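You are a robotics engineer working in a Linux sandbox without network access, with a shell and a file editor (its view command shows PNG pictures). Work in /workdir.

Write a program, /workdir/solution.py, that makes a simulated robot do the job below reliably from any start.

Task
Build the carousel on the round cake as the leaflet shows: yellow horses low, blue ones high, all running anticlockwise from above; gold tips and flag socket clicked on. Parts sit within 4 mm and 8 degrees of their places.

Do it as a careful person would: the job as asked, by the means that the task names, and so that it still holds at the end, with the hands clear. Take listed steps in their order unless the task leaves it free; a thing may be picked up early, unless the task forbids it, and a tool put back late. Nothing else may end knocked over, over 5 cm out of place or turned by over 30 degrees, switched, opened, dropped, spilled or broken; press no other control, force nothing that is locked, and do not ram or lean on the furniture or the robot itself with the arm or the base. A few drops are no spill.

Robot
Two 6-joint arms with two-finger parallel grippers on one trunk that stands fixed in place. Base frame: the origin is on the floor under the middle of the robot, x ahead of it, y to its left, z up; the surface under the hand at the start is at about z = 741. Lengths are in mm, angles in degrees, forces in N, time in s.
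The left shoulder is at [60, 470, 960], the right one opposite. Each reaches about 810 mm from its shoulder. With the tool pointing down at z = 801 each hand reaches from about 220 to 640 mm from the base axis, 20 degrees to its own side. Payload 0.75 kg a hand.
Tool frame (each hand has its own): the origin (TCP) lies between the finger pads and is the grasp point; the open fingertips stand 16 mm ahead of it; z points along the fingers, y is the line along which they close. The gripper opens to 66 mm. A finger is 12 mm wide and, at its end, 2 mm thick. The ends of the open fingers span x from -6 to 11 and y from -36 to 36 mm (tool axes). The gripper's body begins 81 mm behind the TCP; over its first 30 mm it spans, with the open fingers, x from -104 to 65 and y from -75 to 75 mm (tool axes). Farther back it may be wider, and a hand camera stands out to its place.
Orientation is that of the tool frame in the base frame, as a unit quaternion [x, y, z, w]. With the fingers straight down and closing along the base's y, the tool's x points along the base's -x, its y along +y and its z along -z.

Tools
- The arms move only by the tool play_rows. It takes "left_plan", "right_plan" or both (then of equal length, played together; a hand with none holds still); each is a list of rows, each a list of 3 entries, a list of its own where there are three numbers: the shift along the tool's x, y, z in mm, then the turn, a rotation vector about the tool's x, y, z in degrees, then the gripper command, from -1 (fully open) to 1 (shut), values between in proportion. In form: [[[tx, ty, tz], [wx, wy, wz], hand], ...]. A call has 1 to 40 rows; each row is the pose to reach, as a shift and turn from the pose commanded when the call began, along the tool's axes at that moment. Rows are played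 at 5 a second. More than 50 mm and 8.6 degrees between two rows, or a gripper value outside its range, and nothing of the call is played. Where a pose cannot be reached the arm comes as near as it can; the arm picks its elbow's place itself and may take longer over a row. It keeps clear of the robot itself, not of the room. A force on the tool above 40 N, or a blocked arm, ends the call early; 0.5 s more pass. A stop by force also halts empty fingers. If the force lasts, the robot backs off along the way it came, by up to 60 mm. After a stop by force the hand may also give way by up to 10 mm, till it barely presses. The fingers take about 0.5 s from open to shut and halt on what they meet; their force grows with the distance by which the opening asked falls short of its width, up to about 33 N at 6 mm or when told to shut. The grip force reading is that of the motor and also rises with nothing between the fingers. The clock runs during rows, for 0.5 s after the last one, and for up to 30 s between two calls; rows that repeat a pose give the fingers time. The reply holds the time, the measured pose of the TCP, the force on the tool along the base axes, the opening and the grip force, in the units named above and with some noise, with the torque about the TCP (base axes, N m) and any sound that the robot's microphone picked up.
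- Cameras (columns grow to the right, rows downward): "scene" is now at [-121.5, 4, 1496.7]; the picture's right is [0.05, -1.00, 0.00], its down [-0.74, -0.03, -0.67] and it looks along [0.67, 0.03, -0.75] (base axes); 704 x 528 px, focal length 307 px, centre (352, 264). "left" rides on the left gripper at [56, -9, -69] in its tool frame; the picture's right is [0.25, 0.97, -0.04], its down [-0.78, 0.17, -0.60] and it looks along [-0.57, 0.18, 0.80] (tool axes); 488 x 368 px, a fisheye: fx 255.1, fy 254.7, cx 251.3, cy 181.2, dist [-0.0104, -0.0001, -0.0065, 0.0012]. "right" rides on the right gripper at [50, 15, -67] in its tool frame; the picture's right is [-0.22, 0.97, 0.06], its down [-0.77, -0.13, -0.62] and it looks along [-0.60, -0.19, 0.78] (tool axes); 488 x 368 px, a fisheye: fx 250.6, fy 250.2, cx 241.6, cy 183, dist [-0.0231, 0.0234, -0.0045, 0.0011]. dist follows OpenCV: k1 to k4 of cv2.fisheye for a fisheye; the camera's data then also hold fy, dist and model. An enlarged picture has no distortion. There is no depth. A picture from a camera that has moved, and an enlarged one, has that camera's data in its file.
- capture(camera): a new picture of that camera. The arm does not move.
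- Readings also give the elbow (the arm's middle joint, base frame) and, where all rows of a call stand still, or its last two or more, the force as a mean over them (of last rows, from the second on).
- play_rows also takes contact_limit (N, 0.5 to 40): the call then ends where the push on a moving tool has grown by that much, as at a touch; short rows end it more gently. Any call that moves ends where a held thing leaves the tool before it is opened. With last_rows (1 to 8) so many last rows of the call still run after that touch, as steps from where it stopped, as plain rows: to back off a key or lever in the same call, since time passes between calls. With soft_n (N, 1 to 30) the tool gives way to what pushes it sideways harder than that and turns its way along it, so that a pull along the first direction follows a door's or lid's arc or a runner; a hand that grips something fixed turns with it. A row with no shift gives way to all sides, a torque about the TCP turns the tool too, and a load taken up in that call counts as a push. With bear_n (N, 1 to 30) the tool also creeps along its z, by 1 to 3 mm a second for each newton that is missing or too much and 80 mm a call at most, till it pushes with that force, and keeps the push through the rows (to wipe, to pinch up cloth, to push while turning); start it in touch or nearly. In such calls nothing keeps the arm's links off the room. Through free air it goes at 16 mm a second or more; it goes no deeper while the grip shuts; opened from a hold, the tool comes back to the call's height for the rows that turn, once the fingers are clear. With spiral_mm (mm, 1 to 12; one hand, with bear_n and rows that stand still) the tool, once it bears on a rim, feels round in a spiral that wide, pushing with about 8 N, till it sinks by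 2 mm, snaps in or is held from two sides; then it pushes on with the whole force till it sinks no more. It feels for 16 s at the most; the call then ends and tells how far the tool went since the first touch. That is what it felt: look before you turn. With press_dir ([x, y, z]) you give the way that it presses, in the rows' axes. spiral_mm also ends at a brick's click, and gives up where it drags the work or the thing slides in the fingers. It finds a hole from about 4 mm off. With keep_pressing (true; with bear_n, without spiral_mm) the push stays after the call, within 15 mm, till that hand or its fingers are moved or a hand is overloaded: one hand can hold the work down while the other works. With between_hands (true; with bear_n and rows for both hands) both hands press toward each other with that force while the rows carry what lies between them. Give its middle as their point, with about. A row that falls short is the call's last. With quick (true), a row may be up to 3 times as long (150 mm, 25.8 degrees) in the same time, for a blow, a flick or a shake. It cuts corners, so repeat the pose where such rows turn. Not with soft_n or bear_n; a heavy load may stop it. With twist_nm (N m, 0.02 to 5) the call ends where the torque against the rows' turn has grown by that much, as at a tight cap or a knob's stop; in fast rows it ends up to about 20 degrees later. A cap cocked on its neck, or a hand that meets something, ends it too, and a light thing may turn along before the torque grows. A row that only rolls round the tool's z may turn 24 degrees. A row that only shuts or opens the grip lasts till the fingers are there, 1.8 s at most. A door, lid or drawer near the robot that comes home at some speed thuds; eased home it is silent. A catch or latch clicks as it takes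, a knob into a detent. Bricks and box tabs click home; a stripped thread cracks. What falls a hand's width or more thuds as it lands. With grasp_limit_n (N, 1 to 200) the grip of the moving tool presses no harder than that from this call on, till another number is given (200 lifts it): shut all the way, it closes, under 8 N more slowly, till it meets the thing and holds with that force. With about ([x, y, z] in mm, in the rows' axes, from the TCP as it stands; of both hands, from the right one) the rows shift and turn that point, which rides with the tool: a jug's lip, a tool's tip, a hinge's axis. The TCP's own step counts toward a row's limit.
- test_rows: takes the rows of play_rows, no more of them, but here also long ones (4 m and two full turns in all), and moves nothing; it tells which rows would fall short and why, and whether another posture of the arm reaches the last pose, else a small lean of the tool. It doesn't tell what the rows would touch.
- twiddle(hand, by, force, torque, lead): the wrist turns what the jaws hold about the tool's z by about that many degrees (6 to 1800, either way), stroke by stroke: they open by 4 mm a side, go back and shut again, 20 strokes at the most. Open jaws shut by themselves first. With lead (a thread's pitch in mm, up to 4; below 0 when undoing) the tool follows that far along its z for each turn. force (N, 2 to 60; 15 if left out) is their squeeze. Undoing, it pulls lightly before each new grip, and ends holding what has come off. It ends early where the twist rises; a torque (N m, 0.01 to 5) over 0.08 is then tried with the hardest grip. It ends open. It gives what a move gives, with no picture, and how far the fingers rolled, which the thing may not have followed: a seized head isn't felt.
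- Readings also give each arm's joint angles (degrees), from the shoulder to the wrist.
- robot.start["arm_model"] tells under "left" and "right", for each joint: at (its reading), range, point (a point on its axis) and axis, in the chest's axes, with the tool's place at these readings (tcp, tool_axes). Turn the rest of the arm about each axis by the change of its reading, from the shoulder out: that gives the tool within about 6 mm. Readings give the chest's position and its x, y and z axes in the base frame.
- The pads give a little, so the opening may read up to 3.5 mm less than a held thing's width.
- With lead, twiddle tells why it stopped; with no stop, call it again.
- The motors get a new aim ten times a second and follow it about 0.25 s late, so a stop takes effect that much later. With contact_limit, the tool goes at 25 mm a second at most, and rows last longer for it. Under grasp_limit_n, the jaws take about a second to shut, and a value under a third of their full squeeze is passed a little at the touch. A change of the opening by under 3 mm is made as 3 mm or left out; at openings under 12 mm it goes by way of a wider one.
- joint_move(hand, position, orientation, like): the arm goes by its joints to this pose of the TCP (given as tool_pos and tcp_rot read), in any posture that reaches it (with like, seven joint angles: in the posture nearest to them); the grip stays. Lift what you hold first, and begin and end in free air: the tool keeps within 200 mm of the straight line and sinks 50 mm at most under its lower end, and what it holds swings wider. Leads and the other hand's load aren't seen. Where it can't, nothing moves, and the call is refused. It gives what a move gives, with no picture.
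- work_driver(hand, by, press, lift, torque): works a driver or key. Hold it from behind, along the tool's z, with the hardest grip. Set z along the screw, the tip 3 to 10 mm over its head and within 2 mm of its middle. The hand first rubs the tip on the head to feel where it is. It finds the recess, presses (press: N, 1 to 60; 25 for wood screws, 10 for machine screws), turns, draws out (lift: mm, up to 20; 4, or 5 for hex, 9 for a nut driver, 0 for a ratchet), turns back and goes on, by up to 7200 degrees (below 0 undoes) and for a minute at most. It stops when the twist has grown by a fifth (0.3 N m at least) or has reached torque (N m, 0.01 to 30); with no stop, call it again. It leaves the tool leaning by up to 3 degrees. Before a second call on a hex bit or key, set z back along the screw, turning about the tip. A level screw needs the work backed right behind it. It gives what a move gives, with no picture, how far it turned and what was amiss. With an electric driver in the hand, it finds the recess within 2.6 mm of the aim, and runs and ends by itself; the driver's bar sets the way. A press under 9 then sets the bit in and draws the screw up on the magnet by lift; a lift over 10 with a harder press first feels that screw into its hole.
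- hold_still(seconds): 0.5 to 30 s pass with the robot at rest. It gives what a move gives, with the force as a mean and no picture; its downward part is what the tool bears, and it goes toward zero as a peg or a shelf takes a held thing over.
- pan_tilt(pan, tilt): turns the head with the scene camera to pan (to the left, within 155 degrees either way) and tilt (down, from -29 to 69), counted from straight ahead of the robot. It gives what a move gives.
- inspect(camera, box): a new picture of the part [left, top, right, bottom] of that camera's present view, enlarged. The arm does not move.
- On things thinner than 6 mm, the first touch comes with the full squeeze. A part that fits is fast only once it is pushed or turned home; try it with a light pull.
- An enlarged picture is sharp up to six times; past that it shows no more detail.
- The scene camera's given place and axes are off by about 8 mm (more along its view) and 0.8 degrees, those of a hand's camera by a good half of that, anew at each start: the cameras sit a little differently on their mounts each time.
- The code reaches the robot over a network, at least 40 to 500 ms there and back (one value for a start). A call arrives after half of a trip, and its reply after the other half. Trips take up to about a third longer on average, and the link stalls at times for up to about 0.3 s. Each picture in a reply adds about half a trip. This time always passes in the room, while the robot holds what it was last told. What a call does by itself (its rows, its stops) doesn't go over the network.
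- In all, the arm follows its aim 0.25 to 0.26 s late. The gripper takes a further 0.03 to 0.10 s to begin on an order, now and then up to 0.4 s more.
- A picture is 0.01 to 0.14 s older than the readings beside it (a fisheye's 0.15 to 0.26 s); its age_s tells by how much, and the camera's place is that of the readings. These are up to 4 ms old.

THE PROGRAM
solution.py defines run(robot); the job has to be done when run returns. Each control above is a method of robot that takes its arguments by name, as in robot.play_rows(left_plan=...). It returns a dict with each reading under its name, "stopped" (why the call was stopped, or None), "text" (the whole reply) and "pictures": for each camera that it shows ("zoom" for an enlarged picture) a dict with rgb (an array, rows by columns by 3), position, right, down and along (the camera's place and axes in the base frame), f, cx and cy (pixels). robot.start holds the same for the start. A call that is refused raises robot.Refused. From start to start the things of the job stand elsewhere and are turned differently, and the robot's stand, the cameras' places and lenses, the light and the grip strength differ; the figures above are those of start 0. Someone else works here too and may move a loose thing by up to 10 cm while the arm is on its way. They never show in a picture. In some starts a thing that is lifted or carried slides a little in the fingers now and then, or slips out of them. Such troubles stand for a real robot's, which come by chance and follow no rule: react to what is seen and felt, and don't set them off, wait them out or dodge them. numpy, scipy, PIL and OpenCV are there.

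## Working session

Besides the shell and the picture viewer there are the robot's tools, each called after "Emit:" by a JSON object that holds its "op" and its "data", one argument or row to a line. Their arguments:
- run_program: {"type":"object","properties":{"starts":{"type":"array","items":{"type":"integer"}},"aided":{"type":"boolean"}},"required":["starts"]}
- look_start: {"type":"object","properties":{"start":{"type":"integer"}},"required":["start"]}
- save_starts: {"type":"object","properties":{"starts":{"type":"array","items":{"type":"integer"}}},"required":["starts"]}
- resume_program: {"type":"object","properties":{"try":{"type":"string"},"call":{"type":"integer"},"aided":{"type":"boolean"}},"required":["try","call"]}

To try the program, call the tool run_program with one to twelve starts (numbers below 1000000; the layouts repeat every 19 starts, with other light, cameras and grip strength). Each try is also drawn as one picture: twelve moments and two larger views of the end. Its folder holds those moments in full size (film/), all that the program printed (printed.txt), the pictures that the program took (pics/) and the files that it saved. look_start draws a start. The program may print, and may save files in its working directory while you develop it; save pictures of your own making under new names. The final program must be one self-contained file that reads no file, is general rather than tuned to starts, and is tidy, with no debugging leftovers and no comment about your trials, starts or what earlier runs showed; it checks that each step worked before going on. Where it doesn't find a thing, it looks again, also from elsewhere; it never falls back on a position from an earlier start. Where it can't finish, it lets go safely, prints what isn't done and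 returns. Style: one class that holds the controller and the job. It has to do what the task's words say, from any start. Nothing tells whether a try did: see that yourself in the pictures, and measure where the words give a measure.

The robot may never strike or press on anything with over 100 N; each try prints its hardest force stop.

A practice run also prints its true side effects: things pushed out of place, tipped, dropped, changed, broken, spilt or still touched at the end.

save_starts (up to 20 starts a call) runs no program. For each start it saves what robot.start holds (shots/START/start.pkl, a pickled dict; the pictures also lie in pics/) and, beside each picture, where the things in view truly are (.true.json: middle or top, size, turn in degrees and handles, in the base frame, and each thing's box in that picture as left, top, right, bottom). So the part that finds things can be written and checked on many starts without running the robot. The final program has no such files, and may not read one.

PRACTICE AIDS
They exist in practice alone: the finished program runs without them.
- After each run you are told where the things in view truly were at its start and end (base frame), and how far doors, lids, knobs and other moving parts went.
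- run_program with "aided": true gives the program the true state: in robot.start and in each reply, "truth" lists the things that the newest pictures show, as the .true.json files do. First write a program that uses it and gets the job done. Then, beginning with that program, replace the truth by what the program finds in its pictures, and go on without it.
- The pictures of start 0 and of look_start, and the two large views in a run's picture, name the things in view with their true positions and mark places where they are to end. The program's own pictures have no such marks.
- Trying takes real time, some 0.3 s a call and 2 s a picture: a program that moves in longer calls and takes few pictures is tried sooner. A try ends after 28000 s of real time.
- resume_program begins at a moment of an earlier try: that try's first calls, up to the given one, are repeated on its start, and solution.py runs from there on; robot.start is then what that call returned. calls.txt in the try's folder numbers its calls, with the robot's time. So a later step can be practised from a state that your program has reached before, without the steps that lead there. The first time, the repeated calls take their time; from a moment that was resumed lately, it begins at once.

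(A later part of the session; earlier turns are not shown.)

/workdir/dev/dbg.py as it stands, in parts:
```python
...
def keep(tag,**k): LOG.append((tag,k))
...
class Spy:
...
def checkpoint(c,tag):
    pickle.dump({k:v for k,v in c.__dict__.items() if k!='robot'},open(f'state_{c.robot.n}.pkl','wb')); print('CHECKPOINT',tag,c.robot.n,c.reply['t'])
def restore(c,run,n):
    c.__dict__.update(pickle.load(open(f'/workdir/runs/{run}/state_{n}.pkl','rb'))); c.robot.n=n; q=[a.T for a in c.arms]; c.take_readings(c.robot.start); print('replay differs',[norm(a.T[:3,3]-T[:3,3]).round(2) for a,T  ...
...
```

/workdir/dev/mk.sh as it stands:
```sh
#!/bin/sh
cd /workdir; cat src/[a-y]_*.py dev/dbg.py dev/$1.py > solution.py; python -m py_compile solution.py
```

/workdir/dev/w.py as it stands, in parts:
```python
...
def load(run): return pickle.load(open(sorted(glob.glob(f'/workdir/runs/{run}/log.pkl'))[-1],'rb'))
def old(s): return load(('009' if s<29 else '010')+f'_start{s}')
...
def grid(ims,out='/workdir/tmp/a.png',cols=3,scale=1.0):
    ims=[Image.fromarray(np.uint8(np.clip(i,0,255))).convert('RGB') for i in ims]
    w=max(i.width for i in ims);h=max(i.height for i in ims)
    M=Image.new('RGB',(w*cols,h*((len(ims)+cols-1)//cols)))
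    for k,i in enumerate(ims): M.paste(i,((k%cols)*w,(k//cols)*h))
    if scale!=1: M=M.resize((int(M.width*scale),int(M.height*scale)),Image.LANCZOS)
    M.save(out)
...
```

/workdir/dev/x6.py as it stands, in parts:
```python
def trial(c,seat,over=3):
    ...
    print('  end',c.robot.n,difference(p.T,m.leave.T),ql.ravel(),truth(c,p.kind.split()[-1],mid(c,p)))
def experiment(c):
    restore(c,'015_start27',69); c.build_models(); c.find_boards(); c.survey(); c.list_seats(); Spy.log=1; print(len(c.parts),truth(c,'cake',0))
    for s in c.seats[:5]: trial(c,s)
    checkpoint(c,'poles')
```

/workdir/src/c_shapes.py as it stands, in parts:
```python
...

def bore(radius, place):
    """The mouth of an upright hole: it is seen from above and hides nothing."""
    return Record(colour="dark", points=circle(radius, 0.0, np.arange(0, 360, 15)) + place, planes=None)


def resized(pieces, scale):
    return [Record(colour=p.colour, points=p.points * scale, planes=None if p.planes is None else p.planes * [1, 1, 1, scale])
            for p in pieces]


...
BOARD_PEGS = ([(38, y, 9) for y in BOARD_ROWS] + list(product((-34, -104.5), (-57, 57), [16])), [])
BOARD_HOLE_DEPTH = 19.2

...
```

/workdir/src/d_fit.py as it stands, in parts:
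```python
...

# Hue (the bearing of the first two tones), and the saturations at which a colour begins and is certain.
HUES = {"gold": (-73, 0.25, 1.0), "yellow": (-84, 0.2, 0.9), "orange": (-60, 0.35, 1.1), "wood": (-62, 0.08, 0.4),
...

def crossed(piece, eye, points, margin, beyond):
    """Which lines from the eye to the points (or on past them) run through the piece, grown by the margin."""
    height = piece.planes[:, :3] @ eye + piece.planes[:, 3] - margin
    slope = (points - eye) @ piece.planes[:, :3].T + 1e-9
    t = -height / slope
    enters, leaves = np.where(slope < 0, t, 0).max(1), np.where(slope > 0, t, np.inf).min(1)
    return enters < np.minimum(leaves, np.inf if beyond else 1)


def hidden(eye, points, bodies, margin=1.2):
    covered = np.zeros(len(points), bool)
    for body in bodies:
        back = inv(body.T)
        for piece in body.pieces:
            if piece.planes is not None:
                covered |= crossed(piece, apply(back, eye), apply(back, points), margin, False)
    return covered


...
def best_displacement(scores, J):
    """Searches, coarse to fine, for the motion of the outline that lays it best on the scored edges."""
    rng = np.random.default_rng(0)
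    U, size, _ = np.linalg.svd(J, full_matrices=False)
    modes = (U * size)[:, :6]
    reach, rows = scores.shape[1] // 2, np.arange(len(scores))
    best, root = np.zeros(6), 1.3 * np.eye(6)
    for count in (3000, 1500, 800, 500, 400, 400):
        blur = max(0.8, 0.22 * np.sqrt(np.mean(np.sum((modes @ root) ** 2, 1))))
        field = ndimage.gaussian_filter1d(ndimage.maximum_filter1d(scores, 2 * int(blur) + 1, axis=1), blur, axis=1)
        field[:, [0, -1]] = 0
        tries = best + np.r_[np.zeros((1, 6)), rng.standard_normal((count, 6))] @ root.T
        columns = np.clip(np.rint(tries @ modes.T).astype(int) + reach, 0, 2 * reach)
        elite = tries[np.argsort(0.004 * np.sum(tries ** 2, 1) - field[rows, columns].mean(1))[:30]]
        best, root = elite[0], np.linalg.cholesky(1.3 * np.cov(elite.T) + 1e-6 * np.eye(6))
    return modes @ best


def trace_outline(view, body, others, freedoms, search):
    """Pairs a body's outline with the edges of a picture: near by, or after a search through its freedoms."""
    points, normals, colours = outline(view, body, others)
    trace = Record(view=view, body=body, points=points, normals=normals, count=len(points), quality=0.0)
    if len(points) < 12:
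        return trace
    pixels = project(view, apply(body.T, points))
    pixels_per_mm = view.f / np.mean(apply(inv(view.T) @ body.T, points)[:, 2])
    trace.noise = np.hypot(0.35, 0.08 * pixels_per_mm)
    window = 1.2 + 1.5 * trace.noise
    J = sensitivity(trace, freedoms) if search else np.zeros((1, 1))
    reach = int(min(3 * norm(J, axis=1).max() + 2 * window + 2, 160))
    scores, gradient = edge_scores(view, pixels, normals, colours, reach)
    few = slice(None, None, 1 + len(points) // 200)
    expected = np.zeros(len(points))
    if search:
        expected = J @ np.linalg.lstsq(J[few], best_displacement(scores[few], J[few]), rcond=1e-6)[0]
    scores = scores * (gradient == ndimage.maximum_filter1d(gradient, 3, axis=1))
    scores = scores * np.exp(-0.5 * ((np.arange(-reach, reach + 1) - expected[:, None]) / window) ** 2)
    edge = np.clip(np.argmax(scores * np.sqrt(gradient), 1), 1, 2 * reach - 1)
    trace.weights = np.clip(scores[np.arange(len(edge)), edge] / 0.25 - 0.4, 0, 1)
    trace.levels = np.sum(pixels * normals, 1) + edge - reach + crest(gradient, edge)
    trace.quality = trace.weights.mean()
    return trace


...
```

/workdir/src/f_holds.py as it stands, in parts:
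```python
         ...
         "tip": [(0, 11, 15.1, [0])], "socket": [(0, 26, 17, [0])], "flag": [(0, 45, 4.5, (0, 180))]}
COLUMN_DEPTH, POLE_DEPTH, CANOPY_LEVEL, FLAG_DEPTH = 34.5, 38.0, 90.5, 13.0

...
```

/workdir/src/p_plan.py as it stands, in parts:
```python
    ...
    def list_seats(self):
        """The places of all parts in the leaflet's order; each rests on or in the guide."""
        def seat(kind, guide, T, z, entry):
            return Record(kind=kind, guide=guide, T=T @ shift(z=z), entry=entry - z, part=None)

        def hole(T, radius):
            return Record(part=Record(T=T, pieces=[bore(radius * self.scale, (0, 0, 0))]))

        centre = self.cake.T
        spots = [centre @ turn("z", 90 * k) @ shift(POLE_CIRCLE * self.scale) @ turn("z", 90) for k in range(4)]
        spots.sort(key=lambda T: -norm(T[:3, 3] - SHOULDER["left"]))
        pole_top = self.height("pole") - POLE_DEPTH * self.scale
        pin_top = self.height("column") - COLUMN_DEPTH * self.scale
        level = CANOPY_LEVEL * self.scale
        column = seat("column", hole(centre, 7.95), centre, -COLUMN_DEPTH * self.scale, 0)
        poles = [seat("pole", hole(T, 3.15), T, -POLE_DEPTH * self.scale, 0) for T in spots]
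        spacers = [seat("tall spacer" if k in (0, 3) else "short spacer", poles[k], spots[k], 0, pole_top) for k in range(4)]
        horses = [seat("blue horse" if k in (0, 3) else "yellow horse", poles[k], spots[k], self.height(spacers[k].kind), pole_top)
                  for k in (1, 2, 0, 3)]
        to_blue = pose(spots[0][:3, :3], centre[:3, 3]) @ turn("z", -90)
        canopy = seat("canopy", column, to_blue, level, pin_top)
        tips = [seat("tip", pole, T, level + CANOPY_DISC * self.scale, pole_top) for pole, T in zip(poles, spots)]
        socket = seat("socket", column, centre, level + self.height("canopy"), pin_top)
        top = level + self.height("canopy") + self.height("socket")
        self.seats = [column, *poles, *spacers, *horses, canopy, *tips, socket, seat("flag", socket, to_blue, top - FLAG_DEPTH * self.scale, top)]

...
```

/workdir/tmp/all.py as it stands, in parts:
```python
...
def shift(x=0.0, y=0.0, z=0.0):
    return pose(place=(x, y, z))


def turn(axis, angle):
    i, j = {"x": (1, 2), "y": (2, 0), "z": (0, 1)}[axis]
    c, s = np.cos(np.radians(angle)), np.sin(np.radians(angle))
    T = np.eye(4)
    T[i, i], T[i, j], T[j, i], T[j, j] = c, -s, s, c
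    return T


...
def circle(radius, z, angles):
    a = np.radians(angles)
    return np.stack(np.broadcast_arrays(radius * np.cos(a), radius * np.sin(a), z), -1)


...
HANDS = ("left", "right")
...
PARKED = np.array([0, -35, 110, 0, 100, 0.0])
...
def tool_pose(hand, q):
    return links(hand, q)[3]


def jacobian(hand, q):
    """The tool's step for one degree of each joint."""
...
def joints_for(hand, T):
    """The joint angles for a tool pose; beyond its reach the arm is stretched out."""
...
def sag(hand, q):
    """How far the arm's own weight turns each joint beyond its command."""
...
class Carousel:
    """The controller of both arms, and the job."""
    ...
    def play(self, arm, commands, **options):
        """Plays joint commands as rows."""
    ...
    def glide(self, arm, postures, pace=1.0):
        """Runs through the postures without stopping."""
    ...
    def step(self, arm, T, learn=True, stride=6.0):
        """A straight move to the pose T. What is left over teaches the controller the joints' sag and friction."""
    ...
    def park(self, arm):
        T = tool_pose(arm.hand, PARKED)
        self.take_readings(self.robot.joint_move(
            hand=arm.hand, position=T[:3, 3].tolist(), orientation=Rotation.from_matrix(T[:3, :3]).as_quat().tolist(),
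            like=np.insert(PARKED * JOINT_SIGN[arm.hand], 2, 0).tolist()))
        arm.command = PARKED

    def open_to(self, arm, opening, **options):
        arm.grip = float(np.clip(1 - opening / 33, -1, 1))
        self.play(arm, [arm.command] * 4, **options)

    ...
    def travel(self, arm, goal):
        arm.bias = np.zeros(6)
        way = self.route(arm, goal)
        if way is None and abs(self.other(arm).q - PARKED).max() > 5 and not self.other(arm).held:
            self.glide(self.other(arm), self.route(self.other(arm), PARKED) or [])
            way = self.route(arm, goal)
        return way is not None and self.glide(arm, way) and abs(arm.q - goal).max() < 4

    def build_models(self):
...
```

View /workdir/tmp/a.png

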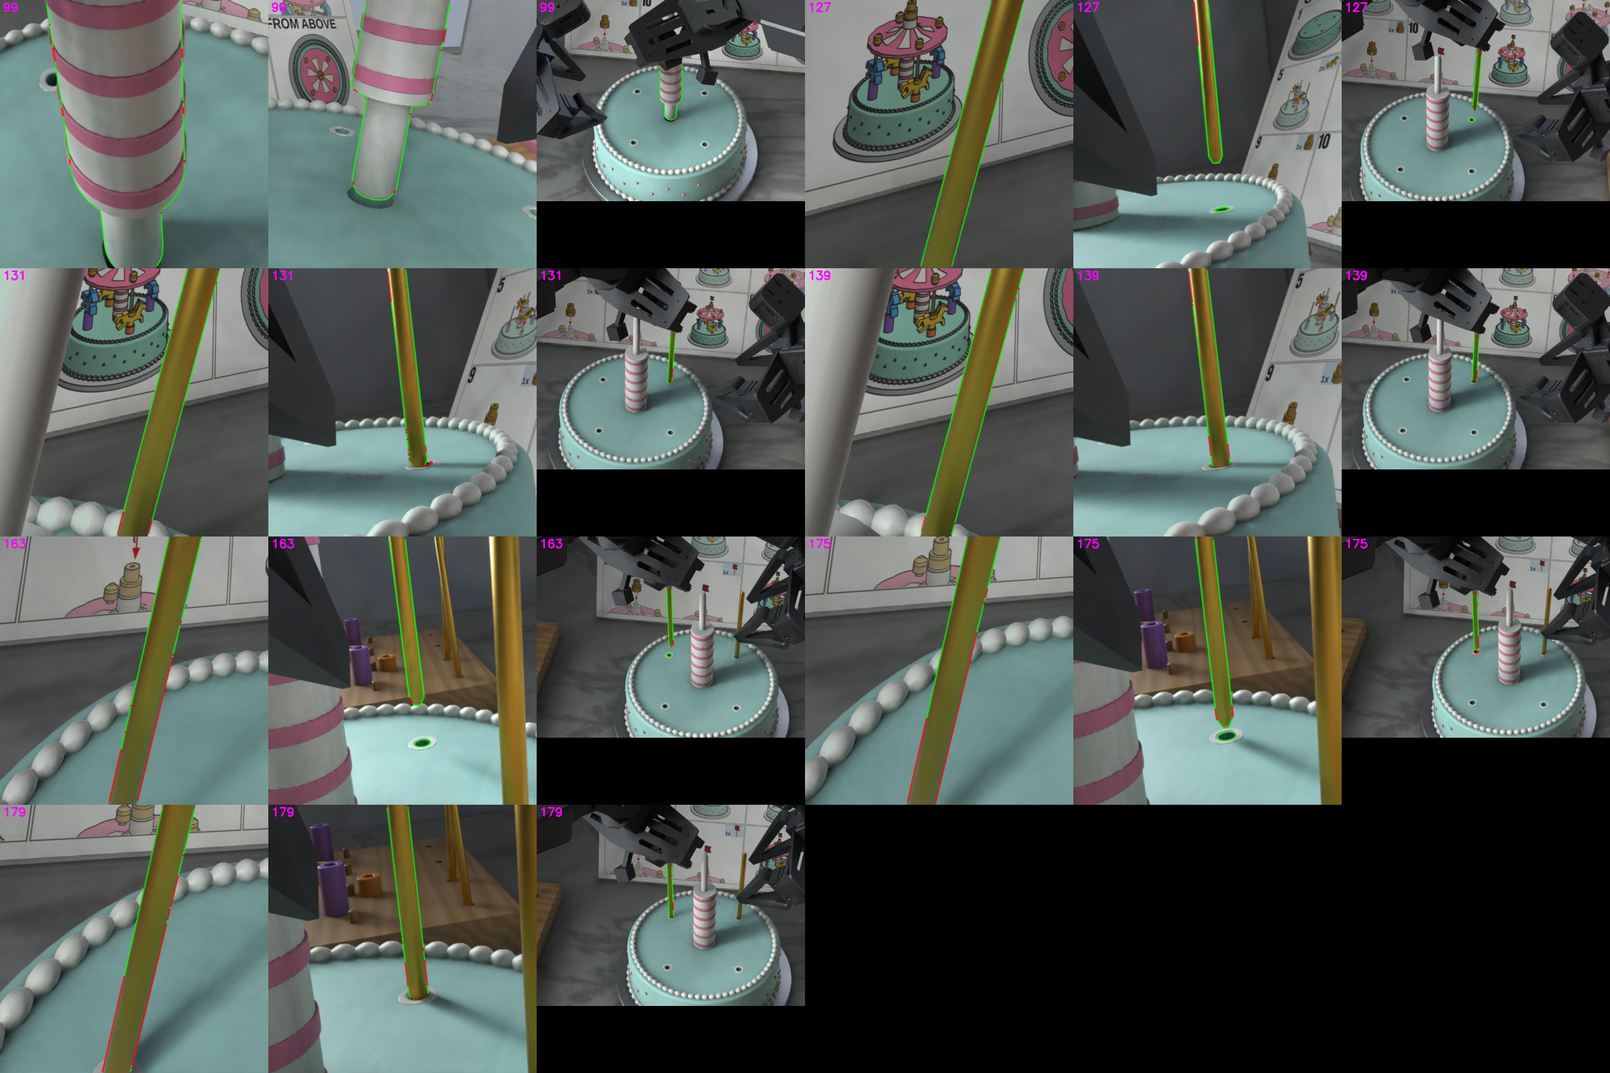

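```bash
cd /workdir; python - <<'E'
s=open('src/d_fit.py').read()
a=s.index("# Hue (the"); b=s.index("def crossed")
s=s[:a]+'''# Hue (the bearing of the first two tones), its spread, and the saturations at which a colour begins and is certain.
HUES = {"gold": (-82, 17, 0.25, 1.0), "yellow": (-84, 8, 0.2, 0.9), "orange": (-60, 6, 0.35, 1.1), "wood": (-62, 6, 0.08, 0.4),
        "red": (-12, 8, 0.3, 0.9), "pink": (24, 10, 0.08, 0.45), "purple": (57, 8, 0.15, 0.55), "blue": (140, 8, 0.1, 0.45)}
NEIGHBOUR_HUES = {"gold": "orange", "orange": "gold"}


def share_of(colour, tones):
    """From 0 to 1: how surely these tones are of that colour."""
    hue, spread, begins, certain = HUES[colour]
    c, s = np.cos(np.radians(hue)), np.sin(np.radians(hue))
    along, across = c * tones[..., 0] + s * tones[..., 1], c * tones[..., 1] - s * tones[..., 0]
    tint = along - 2.5 * np.maximum(abs(across) - 0.08 - np.radians(spread) * along, 0)
    return np.clip((tint - begins) / (certain - begins), 0, 1)


'''+s[b:]
s=s.replace("def hidden(eye, points, bodies, margin=1.2)","def hidden(eye, points, bodies, margin=0.7)")
s=s.replace('''    U, size, _ = np.linalg.svd(J, full_matrices=False)
    modes = (U * size)[:, :6]
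    reach, rows = scores.shape[1] // 2, np.arange(len(scores))
''','''    U, size, _ = np.linalg.svd(J, full_matrices=False)
    # The few points that alone tell of a motion, like the end of a rod, are heard more often.
    leverage = U ** 2 @ (size > 5) + 1 / len(U)
    chosen = np.searchsorted(np.cumsum(leverage), (np.arange(160) + 0.5) / 160 * leverage.sum())
    modes, scores = (U * size)[chosen, :6], scores[chosen]
    reach, rows = scores.shape[1] // 2, np.arange(len(scores))
''').replace("    return modes @ best\n","    return (U * size)[:, :6] @ best\n")
s=s.replace('''    few = slice(None, None, 1 + len(points) // 200)
    expected = np.zeros(len(points))
    if search:
        expected = J @ np.linalg.lstsq(J[few], best_displacement(scores[few], J[few]), rcond=1e-6)[0]
''','''    expected = best_displacement(scores, J) if search else np.zeros(len(points))
''')
open('src/d_fit.py','w').write(s)
s=open('src/c_shapes.py').read()
s=s.replace('''def bore(radius, place):
    """The mouth of an upright hole: it is seen from above and hides nothing."""
    return Record(colour="dark",''','''def bore(radius, place, colour="dark"):
    """The mouth of an upright hole, or a ring round it: it is seen from above and hides nothing."""
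    return Record(colour=colour,''')
s=s.replace("34.5","33.6")
open('src/c_shapes.py','w').write(s)
s=open('src/f_holds.py').read().replace("COLUMN_DEPTH, POLE_DEPTH, CANOPY_LEVEL, FLAG_DEPTH = 34.5, 38.0, 90.5, 13.0","HOLE_DEPTH, CANOPY_LEVEL, FLAG_DEPTH = 33.4, 91.4, 13.0"); open('src/f_holds.py','w').write(s)
s=open('src/p_plan.py').read().replace("COLUMN_DEPTH","HOLE_DEPTH").replace("POLE_DEPTH","HOLE_DEPTH")
s=s.replace('''        def hole(T, radius):
            return Record(part=Record(T=T, pieces=[bore(radius * self.scale, (0, 0, 0))]))''','''        def hole(T, *pieces):
            return Record(part=Record(T=T, pieces=resized(pieces, self.scale)))''').replace("hole(centre, 7.95)","hole(centre, bore(7.95, 0))").replace("hole(T, 3.15)",'hole(T, bore(3.15, 0), bore(5.8, 0, "white"))')
open('src/p_plan.py','w').write(s)
s=open('dev/dbg.py').read()
s+='''
_pl=Carousel.play
def _play(c,arm,commands,**o):
    q0,c0=arm.q,arm.command; r=_pl(c,arm,commands,**o)
    keep('play',n=c.robot.n,h=arm.hand,q0=q0,c0=c0,cmd=np.array(commands),q=arm.q,trim=arm.trim,fr=arm.friction,held=arm.held and arm.held.kind,by=traceback.extract_stack()[-2].name,F=c.reply[arm.hand+'_contact_force'],M=c.reply[arm.hand+'_ft_torque'],w=arm.opening,text=c.reply['text']); return r
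Carousel.play=_play
def refresh(c):
    parts=c.parts; c.build_models(); c.parts=parts; old=c.seats; c.list_seats()
    for a,b in zip(old,c.seats): b.part=a.part
    for p in parts: p.pieces=c.shapes[p.kind]
'''
open('dev/dbg.py','w').write(s)
s=open('dev/x6.py').read()
s=s[:s.index('def experiment')].replace("over=3","over=-1").replace("e[2]<5","e[2]<7").replace("at(3))","at(4))")
open('dev/trial.py','w').write(s)
E
cat > dev/x7.py <<'E'
exec(open('/workdir/dev/trial.py').read())
def experiment(c):
    restore(c,'020_start27',266); refresh(c); Spy.log=1
    for s in c.seats[1:5]: s.part.T=shift(z=4)@s.part.T
    for s in c.seats[5:13]: trial(c,s)
    for a in c.arms: c.travel(a,PARKED)
    checkpoint(c,'horses')
E
dev/mk.sh x7; tail -2 runs/020_start27/calls.txt
```

```text
265 375.1 s inspect
266 375.4 s inspect
```

Emit:
{"op": "resume_program", "data": {
  "try": "020_start27",
  "call": 266,
  "aided": true
}}

```text
start 27: the program ran to its end; ended at 707 s after 179 calls; force stops 1, the hardest at 40 N; side effects: horse is still touched; picture: runs/021_start27/film.png
truly, at the start (base frame, mm): round mint cake middle [510.0, -9.0, 769.0], turned 178.0 degrees; striped column middle [361.0, -254.0, 825.0], turned 87.0 degrees; carousel pole middle [671.0, 396.0, 807.0], turned -99.0 degrees; short spacer middle [569.0, 346.0, 762.0], turned 170.0 degrees; sugar horse middle [466.0, 395.0, 777.0], turned -94.0 degrees; carousel pole middle [663.0, 337.0, 807.0], turned -72.0 degrees; tall spacer middle [580.0, 402.0, 771.0], turned 155.0 degrees; sugar horse middle [509.0, 391.0, 777.0], turned 79.0 degrees; carousel pole middle [654.0, 282.0, 807.0], turned -65.0 degrees; short spacer middle [594.0, 288.0, 762.0], turned -141.0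 degrees; sugar horse middle [491.0, 269.0, 777.0], turned 119.0 degrees; carousel pole middle [639.0, 228.0, 807.0], turned -90.0 degrees; tall spacer middle [566.0, 263.0, 771.0], turned -178.0 degrees; sugar horse middle [437.0, 288.0, 777.0], turned -84.0 degrees; carousel canopy middle [471.0, -336.0, 776.0], turned -79.0 degrees; sugar flag middle [345.0, -417.0, 762.0], turned -83.0 degrees
truly, at the end (base frame, mm): round mint cake middle [511.0, -9.0, 769.0], turned 178.0 degrees; striped column middle [510.0, -9.0, 857.0], turned 155.0 degrees; carousel pole middle [552.0, -54.0, 839.0], turned -105.0 degrees; short spacer middle [556.0, 32.0, 808.0], turned 82.0 degrees; sugar horse middle [557.0, 32.0, 836.0], turned 133.0 degrees; carousel pole middle [557.0, 32.0, 839.0], turned -70.0 degrees; tall spacer middle [470.0, 36.0, 817.0], turned 97.0 degrees; sugar horse middle [509.0, 391.0, 777.0], turned 79.0 degrees; carousel pole middle [464.0, -51.0, 839.0], turned -76.0 degrees; short spacer middle [465.0, -51.0, 808.0], turned -139.0 degrees; sugar horse middle [476.0, -51.0, 1000.0], turned -50.0 degrees; carousel pole middle [470.0, 35.0, 839.0], turned -173.0 degrees; tall spacer middle [552.0, -54.0, 817.0], turned 107.0 degrees; sugar horse middle [437.0, 288.0, 777.0], turned -84.0 degrees; carousel canopy middle [471.0, -336.0, 776.0], turned -79.0 degrees; sugar flag middle [345.0, -417.0, 762.0], turned -83.0 degrees
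67  0.39] [0.69 0.98 0.98 0.98]
  al 385 [0.17 0.89 4.34] [-0.09 -0.1 ] [0.77 1.   1.   0.94]
  al 388 [-0.02  0.55  4.14] [-0.02  0.02] [0.88 1.   1.   0.93]
  in 391 [ 0.65 -0.25 -7.26] [-0.26 -0.3 ] [0.82 1.   1.   1.  ]
  lag [ 0.    0.53 -0.95] [0.7, -1.2, 3.9]
  end 396 [ 0.2   0.13  0.71  0.06 -0.25 -0.  ] [1.  0.5] ([470.0, 36.0, 817.0], 0, 97.0, [801.0, 833.0])
== yellow horse left cost 6.3 tilt 32 drop 12.0 cpu 0.5 396
 take True 11.5 [ 0.14  0.52 -0.4   1.11  0.68  0.4 ]
  al 413 [ 3.54 -2.09 19.5 ] [-1.86  0.97] [0.88 0.98 1.   0.99]
  al 416 [ 0.33 -0.63  5.71] [0.13 0.17] [0.68 0.99 1.   0.99]
  in 419 [-0.08  0.46 -5.99] [-0.27  0.02] [0.78 0.97 1.   1.  ]
  lag [1.28 0.21 1.37] [1.4, -1.6, 3.7]
  end 424 [ 0.4   0.35  1.55  1.15 -0.4   0.43] [0.64 0.91] ([557.0, 32.0, 836.0], 0, 133.0, [814.0, 858.0])
== yellow horse left cost 7.6 tilt 32 drop 18.0 cpu 0.3 424
 take True 11.0 [-0.09  0.04 -2.05  0.22  0.29  0.38]
  STOP 439 stopped in row 9 (right hand): the force on the tool passed its limit at 40 N (the readings are from after the stop); the commanded pose is now the measured one
  al 441 [24.39 -3.78 69.75] [-2.56  7.54] [0.62 0.01 1.   0.  ]
  al 444 [21.13 -6.85 65.09] [-4.86  6.55] [0.57 0.05 1.   0.  ]
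Traceback (most recent call last):
  File "solution.py", line 1306, in run
    experiment(c)
    ~~~~~~~~~~^^^
  File "solution.py", line 1344, in experiment
    for s in c.seats[5:13]: trial(c,s)
                            ~~~~~^^^^^
  File "<string>", line 20, in trial
  File "solution.py", line 1283, in carry_to
    return self.step(arm, T @ inv(arm.grasp), **options)
           ~~~~~~~~~^^^^^^^^^^^^^^^^^^^^^^^^^^^^^^^^^^^^
  File "solution.py", line 747, in step
    done = self.play(arm, commands + 2 * commands[-1:])
  File "solution.py", line 1333, in _play
    q0,c0=arm.q,arm.command; r=_pl(c,arm,commands,**o)
                               ~~~^^^^^^^^^^^^^^^^^^^^
  File "solution.py", line 715, in play
    self.take_readings(self.robot.play_rows(**{f"{arm.hand}_plan": rows}, **options))
                       ~~~~~~~~~~~~~~~~~~~~^^^^^^^^^^^^^^^^^^^^^^^^^^^^^^^^^^^^^^^^^
  File "solution.py", line 1295, in f
    s.n+=1; r=getattr(s.r,name)(**k)
              ~~~~~~~~~~~~~~~~~^^^^^
Refused: row 1 steps farther than a row can; nothing moved
```

```bash
cd /workdir; head -36 runs/021_start27/printed.txt | cut -c1-150; ls runs/021_start27/film
```

```text
replay differs [np.float64(1.06), np.float64(1.28)]
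== tall spacer left cost 13.4 tilt 56 drop 66.0 cpu 0.8 266
 take True 14.8 [-0.33  0.29  0.22 -0.24  0.5  -0.75]
  al 282 [ 4.73 -0.6  19.89] [-0.87  1.28] [0.99 0.93 0.98 0.96]
  al 285 [ 1.26 -0.1   5.78] [-0.53  0.32] [1.   0.93 0.98 0.96]
  al 288 [ 1.64 -0.79  5.05] [-0.29  0.18] [0.98 0.88 0.98 0.95]
  al 291 [0.93 0.58 2.93] [-0.09 -0.5 ] [0.98 0.9  0.99 0.97]
  al 294 [-0.33 -0.14  1.55] [0.25 0.08] [0.99 0.9  1.   0.99]
  in 297 [-0.53 -0.64 -7.15] [-0.1  -0.09] [0.96 0.9  1.   0.98]
  lag [-0.05 -0.33  1.18] [3.4, -0.3, 4.2]
  end 302 [ 0.12  0.07 -0.35 -0.24  0.08  0.  ] [0.   0.92] ([552.0, -54.0, 817.0], 0, 107.0, [801.0, 833.0])
== short spacer left cost 4.8 tilt 44 drop 0.0 cpu 0.7 302
 take True 14.5 [-0.75 -0.01  0.52  0.15 -0.61 -0.06]
  al 321 [ 0.59 -0.17 14.23] [ 0.64 -0.63] [0.82 0.8  1.   0.9 ]
  al 324 [ 1.12 -0.46  4.4 ] [-0.42 -0.06] [0.84 0.94 1.   0.91]
  al 327 [1.38 0.82 4.01] [ 0.21 -0.32] [0.84 0.85 1.   0.9 ]
  al 330 [0.37 0.38 4.2 ] [ 0.26 -0.22] [0.82 0.84 1.   0.9 ]
  in 333 [-0.57  0.39 -7.34] [0.04 0.06] [0.81 0.83 1.   1.  ]
  lag [-1.45  0.42 -1.05] [-2.3, 1.0, 4.1]
  end 338 [-0.16  0.09  0.24  0.2   0.53 -0.  ] [0.   0.95] ([555.0, 33.0, 808.0], 0, 82.0, [801.0, 814.0])
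== short spacer left cost 5.2 tilt 50 drop 0.0 cpu 0.6 338
 take True 14.5 [-1.54  0.35  0.59 -0.28  1.81 -0.25]
  al 355 [ 0.23 -2.06 16.04] [-1.25  0.61] [0.96 0.91 0.98 1.  ]
  al 358 [-0.15  0.18  2.87] [-0.32 -0.52] [0.95 0.93 0.98 0.98]
  in 361 [ 0.2   0.83 -6.6 ] [ 0.1  -0.09] [0.91 0.92 1.   1.  ]
  lag [ 0.5  -0.95  0.93] [-0.6, 1.8, 4.1]
  end 366 [-0.07 -0.22  0.21 -1.3   0.02 -0.  ] [0.   0.55] ([465.0, -51.0, 808.0], 0, -139.0, [801.0, 814.0])
== tall spacer left cost 3.4 tilt 38 drop 0.0 cpu 0.7 366
 take True 14.5 [-1.25  0.12 -0.35  0.23  1.49 -0.96]
  al 382 [-2.03 -0.83 12.28] [-1.67  0.39] [0.69 0.98 0.98 0.98]
  al 385 [0.17 0.89 4.34] [-0.09 -0.1 ] [0.77 1.   1.   0.94]
  al 388 [-0.02  0.55  4.14] [-0.02  0.02] [0.88 1.   1.   0.93]
  in 391 [ 0.65 -0.25 -7.26] [-0.26 -0.3 ] [0.82 1.   1.   1.  ]
  lag [ 0.    0.53 -0.95] [0.7, -1.2, 3.9]
  end 396 [ 0.2   0.13  0.71  0.06 -0.25 -0.  ] [1.  0.5] ([470.0, 36.0, 817.0], 0, 97.0, [801.0, 833.0])
== yellow horse left cost 6.3 tilt 32 drop 12.0 cpu 0.5 396
00_104s.png
01_124s.png
02_146s.png
03_171s.png
04_208s.png
05_243s.png
06_302s.png
07_355s.png
08_418s.png
09_494s.png
10_605s.png
11_707s.png
```

View /workdir/runs/021_start27/film.png

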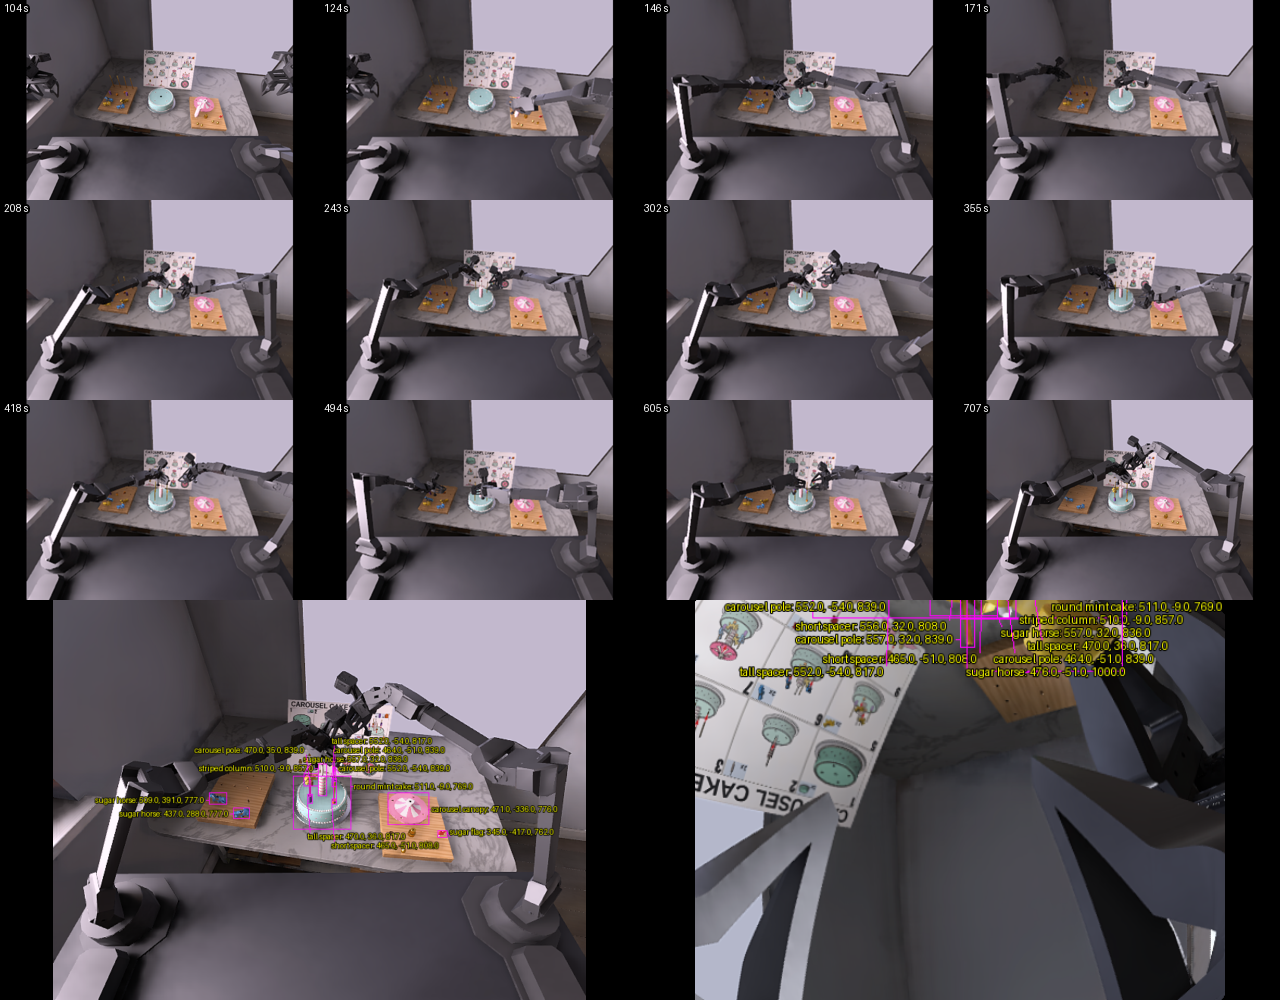

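```bash
cd /workdir/dev; cat > g1.py <<'E'
from w import *
L=[k for t,k in load(sys.argv[1]) if t=='play']
for k in L:
    if k['n'] in range(435,446): print(k['n'],k['h'],k['by'],len(k['cmd']),tool_pose(k['h'],k['q0'])[:3,3],tool_pose(k['h'],k['cmd'][-1])[:3,3],tool_pose(k['h'],k['q'])[:3,3])
S=[k for k in L if k['by']=='step' and k['n']<436]
E=np.array([k['q']-k['cmd'][-1]-sag(k['h'],k['q']) for k in S]); D=np.array([k['q']-k['q0'] for k in S])
ims=[]
for j in range(6):
    im=np.full((330,450,3),255,np.uint8); im[165]=0; im[:,225]=0
    for g in(-1,-.5,.5,1): im[int(165-g*130),::4]=100; im[::4,int(225+np.arcsinh(g*3)*50)]=100
    for i,(d,e) in enumerate(zip(D[:,j],E[:,j])): cv2.circle(im,(int(225+np.arcsinh(d*3)*50),int(165-e*130)),3,(255*i//len(S),0,255-255*i//len(S)),-1)
    ims.append(im)
grid(ims); print(S[-1]['trim'],S[-1]['fr'])
E
python g1.py 021_start27
```

```text
437 left glide 43 [495.58 261.41 823.96] [464.02 -40.06 967.24] [464.72 -37.39 952.86]
438 right open_to 4 [531.38 -63.47 980.08] [529.78 -60.93 998.16] [531.38 -63.47 980.08]
439 right glide 29 [531.38 -63.47 980.08] [ 439.41 -146.76  986.16] [ 532.97  -63.1  1064.92]
442 left step 14 [ 477.64  -39.6  1004.9 ] [454.71 -41.84 953.77] [ 474.01  -41.12 1000.63]
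[ 0.02 -0.25  0.1  -0.03 -0.19  0.  ] [0.26 0.74 0.42 0.17 0.23 0.36]
```

View /workdir/tmp/a.png

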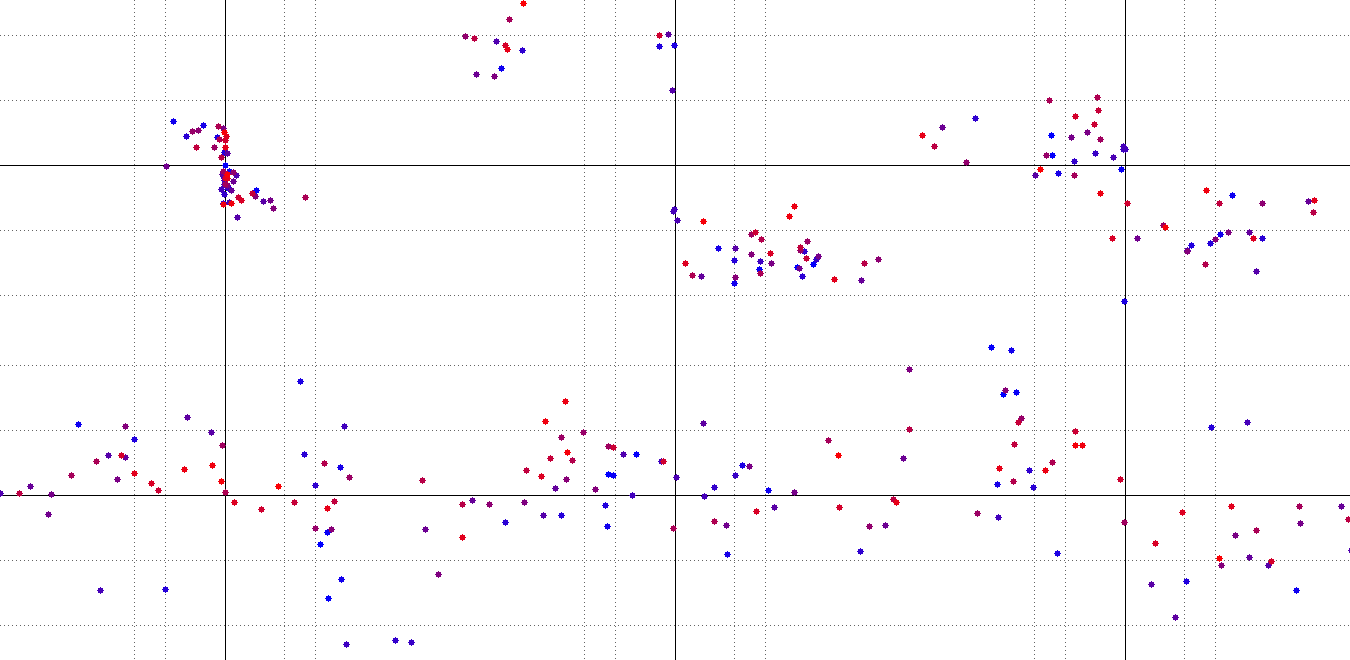

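```bash
cd /workdir/dev; cat > g2.py <<'E'
from w import *
L=[k for t,k in load('021_start27') if t=='play' and k['n']<436]
for h in HANDS:
  S=[k for k in L if k['h']==h]
  E=np.array([k['q']-k['cmd'][-1] for k in S]); G=np.array([sag(h,k['q']) for k in S])
  Tq=np.array([jacobian(h,k['q']).T@np.r_[np.degrees(k['F'])/1000,k['M']] for k in S])
  for j in range(6):
    A=np.c_[E[:,j],G[:,j],np.ones(len(S))]; x=np.linalg.lstsq(A,Tq[:,j],rcond=None)[0]; print(h,j,'Nm/deg %.3f  Nm/rad %.0f  sagratio %.2f off %.2f res %.3f sd %.3f'%(x[0],np.degrees(x[0]),-x[1]/x[0],x[2],(A@x-Tq[:,j]).std(),Tq[:,j].std()))
print(L[-1]['text'])
for s in range(19,38):
    O=old(s); seen={}
    for t,r,k in O:
        for x in r.get('truth',[]): seen.setdefault(x['name'],[]).append(x['centre'])
    out=[]
    for n,P in seen.items():
        U=[]
        for p in P:
            if all(norm(np.subtract(p,u))>5 for u in U): U.append(p)
        if len(U)>{'carousel pole':4,'sugar horse':4,'pole tip':4,'short spacer':2,'tall spacer':2}.get(n,1): out.append((n,U))
    if out: print(s,out)
print(seen.keys())
E
python g2.py
```

```text
left 0 Nm/deg 0.702  Nm/rad 40  sagratio -0.00 off 0.15 res 0.589 sd 0.602
left 1 Nm/deg 2.207  Nm/rad 126  sagratio 1.06 off 0.31 res 1.111 sd 1.954
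left 2 Nm/deg 3.582  Nm/rad 205  sagratio 0.79 off 0.23 res 0.948 sd 1.707
left 3 Nm/deg 0.084  Nm/rad 5  sagratio 1.11 off -0.01 res 0.290 sd 0.292
left 4 Nm/deg -0.586  Nm/rad -34  sagratio -1.00 off 0.17 res 1.031 sd 1.070
left 5 Nm/deg 0.048  Nm/rad 3  sagratio -0.00 off 0.01 res 0.070 sd 0.075
right 0 Nm/deg -0.343  Nm/rad -20  sagratio 0.00 off 0.41 res 0.561 sd 0.579
right 1 Nm/deg -1.170  Nm/rad -67  sagratio -0.41 off 0.24 res 0.693 sd 0.785
right 2 Nm/deg 3.287  Nm/rad 188  sagratio -3.97 off -9.69 res 0.544 sd 1.875
right 3 Nm/deg -1.096  Nm/rad -63  sagratio 2.04 off -0.22 res 0.154 sd 0.373
right 4 Nm/deg 0.541  Nm/rad 31  sagratio 3.56 off 0.52 res 0.909 sd 0.960
right 5 Nm/deg 0.142  Nm/rad 8  sagratio -0.00 off -0.03 res 0.045 sd 0.073
t: 684.5
left_tool_pos: [495.6, 261.6, 823.8]
left_tcp_rot: [0.848, -0.453, -0.236, -0.143]
left_contact_force: [0.9, -0.5, -5.7]
left_mean force: [0.53, -0.75, -5.63]
left_ft_torque: [-0.13, -0.15, 0.08]
left_grip_width: 11.0
left_gripper_force: 32.9
left_joint angles: [31.5, 57.2, 0.0, 48.0, -14.7, 103.2, 155.4]
left_elbow: [303.1, 322.0, 1071.8]
right_tool_pos: [530.7, -65.1, 983.2]
right_tcp_rot: [-0.458, 0.797, 0.193, 0.342]
right_contact_force: [-9.7, -8.2, -1.3]
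right_mean force: [-9.73, -7.8, -1.67]
right_ft_torque: [0.07, -0.12, 0.0]
right_grip_width: 65.8
right_gripper_force: 0.1
right_joint angles: [35.3, 28.5, 0.0, 75.7, 30.0, 36.0, -42.7]
right_elbow: [220.1, -356.8, 1195.0]
left joints allow a turn about the tool's z of: [330.0, -20.0]
chest position: [0.0, 0.0, 959.7]
chest axes: [[1.0, 0.0, 0.0], [0.0, 1.0, 0.0], [0.0, 0.0, 1.0]]
head pan, tilt: [0.0, 50.0]
dict_keys(['round mint cake', 'striped column', 'carousel pole', 'short spacer', 'sugar horse', 'tall spacer', 'carousel canopy', 'sugar flag'])
```

```bash
cd /workdir; cat > dev/x8.py <<'E'
def experiment(c):
    K=np.radians([43,265,227,78,37,10.4])
    for a in c.arms: c.park(a)
    for arm,P,az,tilt in [(c.arms[0],(350,-60,748),-60,45),(c.arms[0],(350,-40,748),-20,42),(c.arms[1],(350,70,748),35,45)]:
        T=shift(*P)@turn('z',az)@turn('y',180-tilt); c.open_to(arm,0)
        c.glide(arm,[joints_for(arm.hand,shift(z=260)@T),joints_for(arm.hand,shift(z=150)@T),joints_for(arm.hand,shift(z=40)@T)]); c.step(arm,shift(z=-14)@T,learn=False)
        q0=arm.q; c0=q0-sag(arm.hand,q0); J=jacobian(arm.hand,q0)
        for F in [(0,0,5),(0,0,10),(0,0,15),(0,0,20),(0,0,25),(6,0,20),(0,6,20),(-6,0,20),(0,-6,20),(0,0,20),(0,0,10),(0,0,5)]:
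            cmd=c0+np.degrees(J[:3].T@(np.array(F)*[1,1,-1]))/1000/K
            if not c.play(arm,[(cmd+arm.command)/2]+[cmd]*3): break
            if F[:2]==(0,0) and F[2] in(10,20,25): print(F[2],np.array(c.reply[arm.hand+'_mean force']),np.array(c.reply[arm.hand+'_ft_torque']),J@(arm.q-q0))
        c.glide(arm,[joints_for(arm.hand,shift(z=z)@T) for z in(40,150,260)]+[PARKED])
E
dev/mk.sh x8; cat > dev/g3.py <<'E'
from w import *
S=[k for t,k in load(sys.argv[1]) if t=='play' and k['by']=='experiment']
E=np.array([k['q']-k['cmd'][-1]-sag(k['h'],k['q']) for k in S]); Tq=np.array([jacobian(k['h'],k['q']).T@np.r_[np.degrees(k['F'])/1000,k['M']] for k in S])
for j in range(6):
    A=np.c_[E[:,j],np.ones(len(S))]; x=np.linalg.lstsq(A,Tq[:,j],rcond=None)[0]; print(j,'Nm/rad %.0f off %.2f res %.3f sd %.3f'%(np.degrees(x[0]),x[1],(A@x-Tq[:,j]).std(),Tq[:,j].std()))
E
```

```text
(no output)
```

Emit:
{"op": "run_program", "data": {
  "starts": [27],
  "aided": true
}}

```text
start 27: the program ran to its end; ended at 116 s after 50 calls; force stops 0; side effects: none; picture: runs/022_start27/film.png
truly, at the start (base frame, mm): round mint cake middle [510.0, -9.0, 769.0], turned 178.0 degrees; striped column middle [361.0, -254.0, 825.0], turned 87.0 degrees; carousel pole middle [671.0, 396.0, 807.0], turned -99.0 degrees; short spacer middle [569.0, 346.0, 762.0], turned 170.0 degrees; sugar horse middle [466.0, 395.0, 777.0], turned -94.0 degrees; carousel pole middle [663.0, 337.0, 807.0], turned -72.0 degrees; tall spacer middle [580.0, 402.0, 771.0], turned 155.0 degrees; sugar horse middle [509.0, 391.0, 777.0], turned 79.0 degrees; carousel pole middle [654.0, 282.0, 807.0], turned -65.0 degrees; short spacer middle [594.0, 288.0, 762.0], turned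 -141.0 degrees; sugar horse middle [491.0, 269.0, 777.0], turned 119.0 degrees; carousel pole middle [639.0, 228.0, 807.0], turned -90.0 degrees; tall spacer middle [566.0, 263.0, 771.0], turned -178.0 degrees; sugar horse middle [437.0, 288.0, 777.0], turned -84.0 degrees; carousel canopy middle [471.0, -336.0, 776.0], turned -79.0 degrees; sugar flag middle [345.0, -417.0, 762.0], turned -83.0 degrees
truly, at the end (base frame, mm): round mint cake middle [510.0, -9.0, 769.0], turned 178.0 degrees; striped column middle [361.0, -254.0, 825.0], turned 87.0 degrees; carousel pole middle [671.0, 396.0, 807.0], turned -99.0 degrees; short spacer middle [569.0, 346.0, 762.0], turned 170.0 degrees; sugar horse middle [466.0, 395.0, 777.0], turned -94.0 degrees; carousel pole middle [663.0, 337.0, 807.0], turned -72.0 degrees; tall spacer middle [580.0, 402.0, 771.0], turned 155.0 degrees; sugar horse middle [509.0, 391.0, 777.0], turned 79.0 degrees; carousel pole middle [654.0, 282.0, 807.0], turned -65.0 degrees; short spacer middle [594.0, 288.0, 762.0], turned -141.0 degrees; sugar horse middle [491.0, 269.0, 777.0], turned 119.0 degrees; carousel pole middle [639.0, 228.0, 807.0], turned -90.0 degrees; tall spacer middle [566.0, 263.0, 771.0], turned -178.0 degrees; sugar horse middle [437.0, 288.0, 777.0], turned -84.0 degrees; carousel canopy middle [471.0, -336.0, 776.0], turned -79.0 degrees; sugar flag middle [345.0, -417.0, 762.0], turned -83.0 degrees
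10 [ 2.76 -1.76  6.36] [0.03 0.06 0.  ] [-0.61 -0.16  0.32  0.4   0.57 -0.07]
20 [ 7.56 -8.78 10.55] [-0.6  -0.34  0.16] [-1.66 -0.81  0.81  0.74  0.67 -0.24]
25 [ 5.54 -7.65 16.57] [-0.76 -0.58  0.07] [-1.24 -0.44  0.59  0.97  0.67 -0.45]
20 [ 4.74 -4.76 14.52] [-0.43 -0.4   0.1 ] [-1.91  0.5   0.77  1.22  0.74 -0.32]
10 [ 2.54 -2.15  7.49] [ 0.08  0.   -0.02] [-1.36  1.62  0.35  0.86  0.62 -0.07]
10 [ 0.26 -1.94  6.78] [ 0.06 -0.16  0.1 ] [-0.38 -0.07 -0.09  0.1  -0.03 -0.1 ]
20 [-0.01  0.41 16.86] [ 0.12 -0.18  0.05] [-0.01  0.1  -0.   -0.04 -0.18 -0.36]
25 [-1.24  3.54 21.8 ] [ 0.03 -0.2   0.07] [-0.27 -0.02 -0.15 -0.06 -0.02 -0.39]
20 [ 0.98 -5.22 15.29] [-0.04  0.   -0.04] [ 0.02 -0.05 -0.07 -0.26  0.05 -0.58]
10 [-0.41 -0.07  7.22] [-0.17  0.1  -0.14] [-0.19  0.28 -0.07 -0.11  0.18 -0.41]
10 [-0.26 -1.62  7.82] [-0.03 -0.22 -0.06] [ 0.06  0.    0.17 -0.03 -0.16  0.16]
20 [ 0.54  0.21 15.28] [ 0.   -0.21 -0.14] [ 0.33 -0.26  0.28  0.06  0.34  0.33]
25 [ 0.03 -0.03 21.54] [-0.03 -0.1  -0.14] [ 0.58 -0.16  0.45  0.24  0.15  0.35]
20 [-1.74 -1.94 19.26] [-0.04  0.08  0.04] [ 0.69 -0.23  0.22  0.12  0.01  0.08]
10 [-0.34 -0.09  7.95] [ 0.01 -0.13 -0.13] [ 0.37 -0.08  0.25  0.03  0.01  0.2 ]
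```

```bash
cd /workdir/dev; python g3.py 022_start27
```

```text
0 Nm/rad 69 off 0.21 res 0.971 sd 2.584
1 Nm/rad 225 off 0.96 res 0.700 sd 3.525
2 Nm/rad 204 off -0.18 res 1.029 sd 2.745
3 Nm/rad 21 off 0.23 res 0.612 sd 0.806
4 Nm/rad 83 off -0.04 res 0.435 sd 1.916
5 Nm/rad 0 off 0.01 res 0.090 sd 0.090
```

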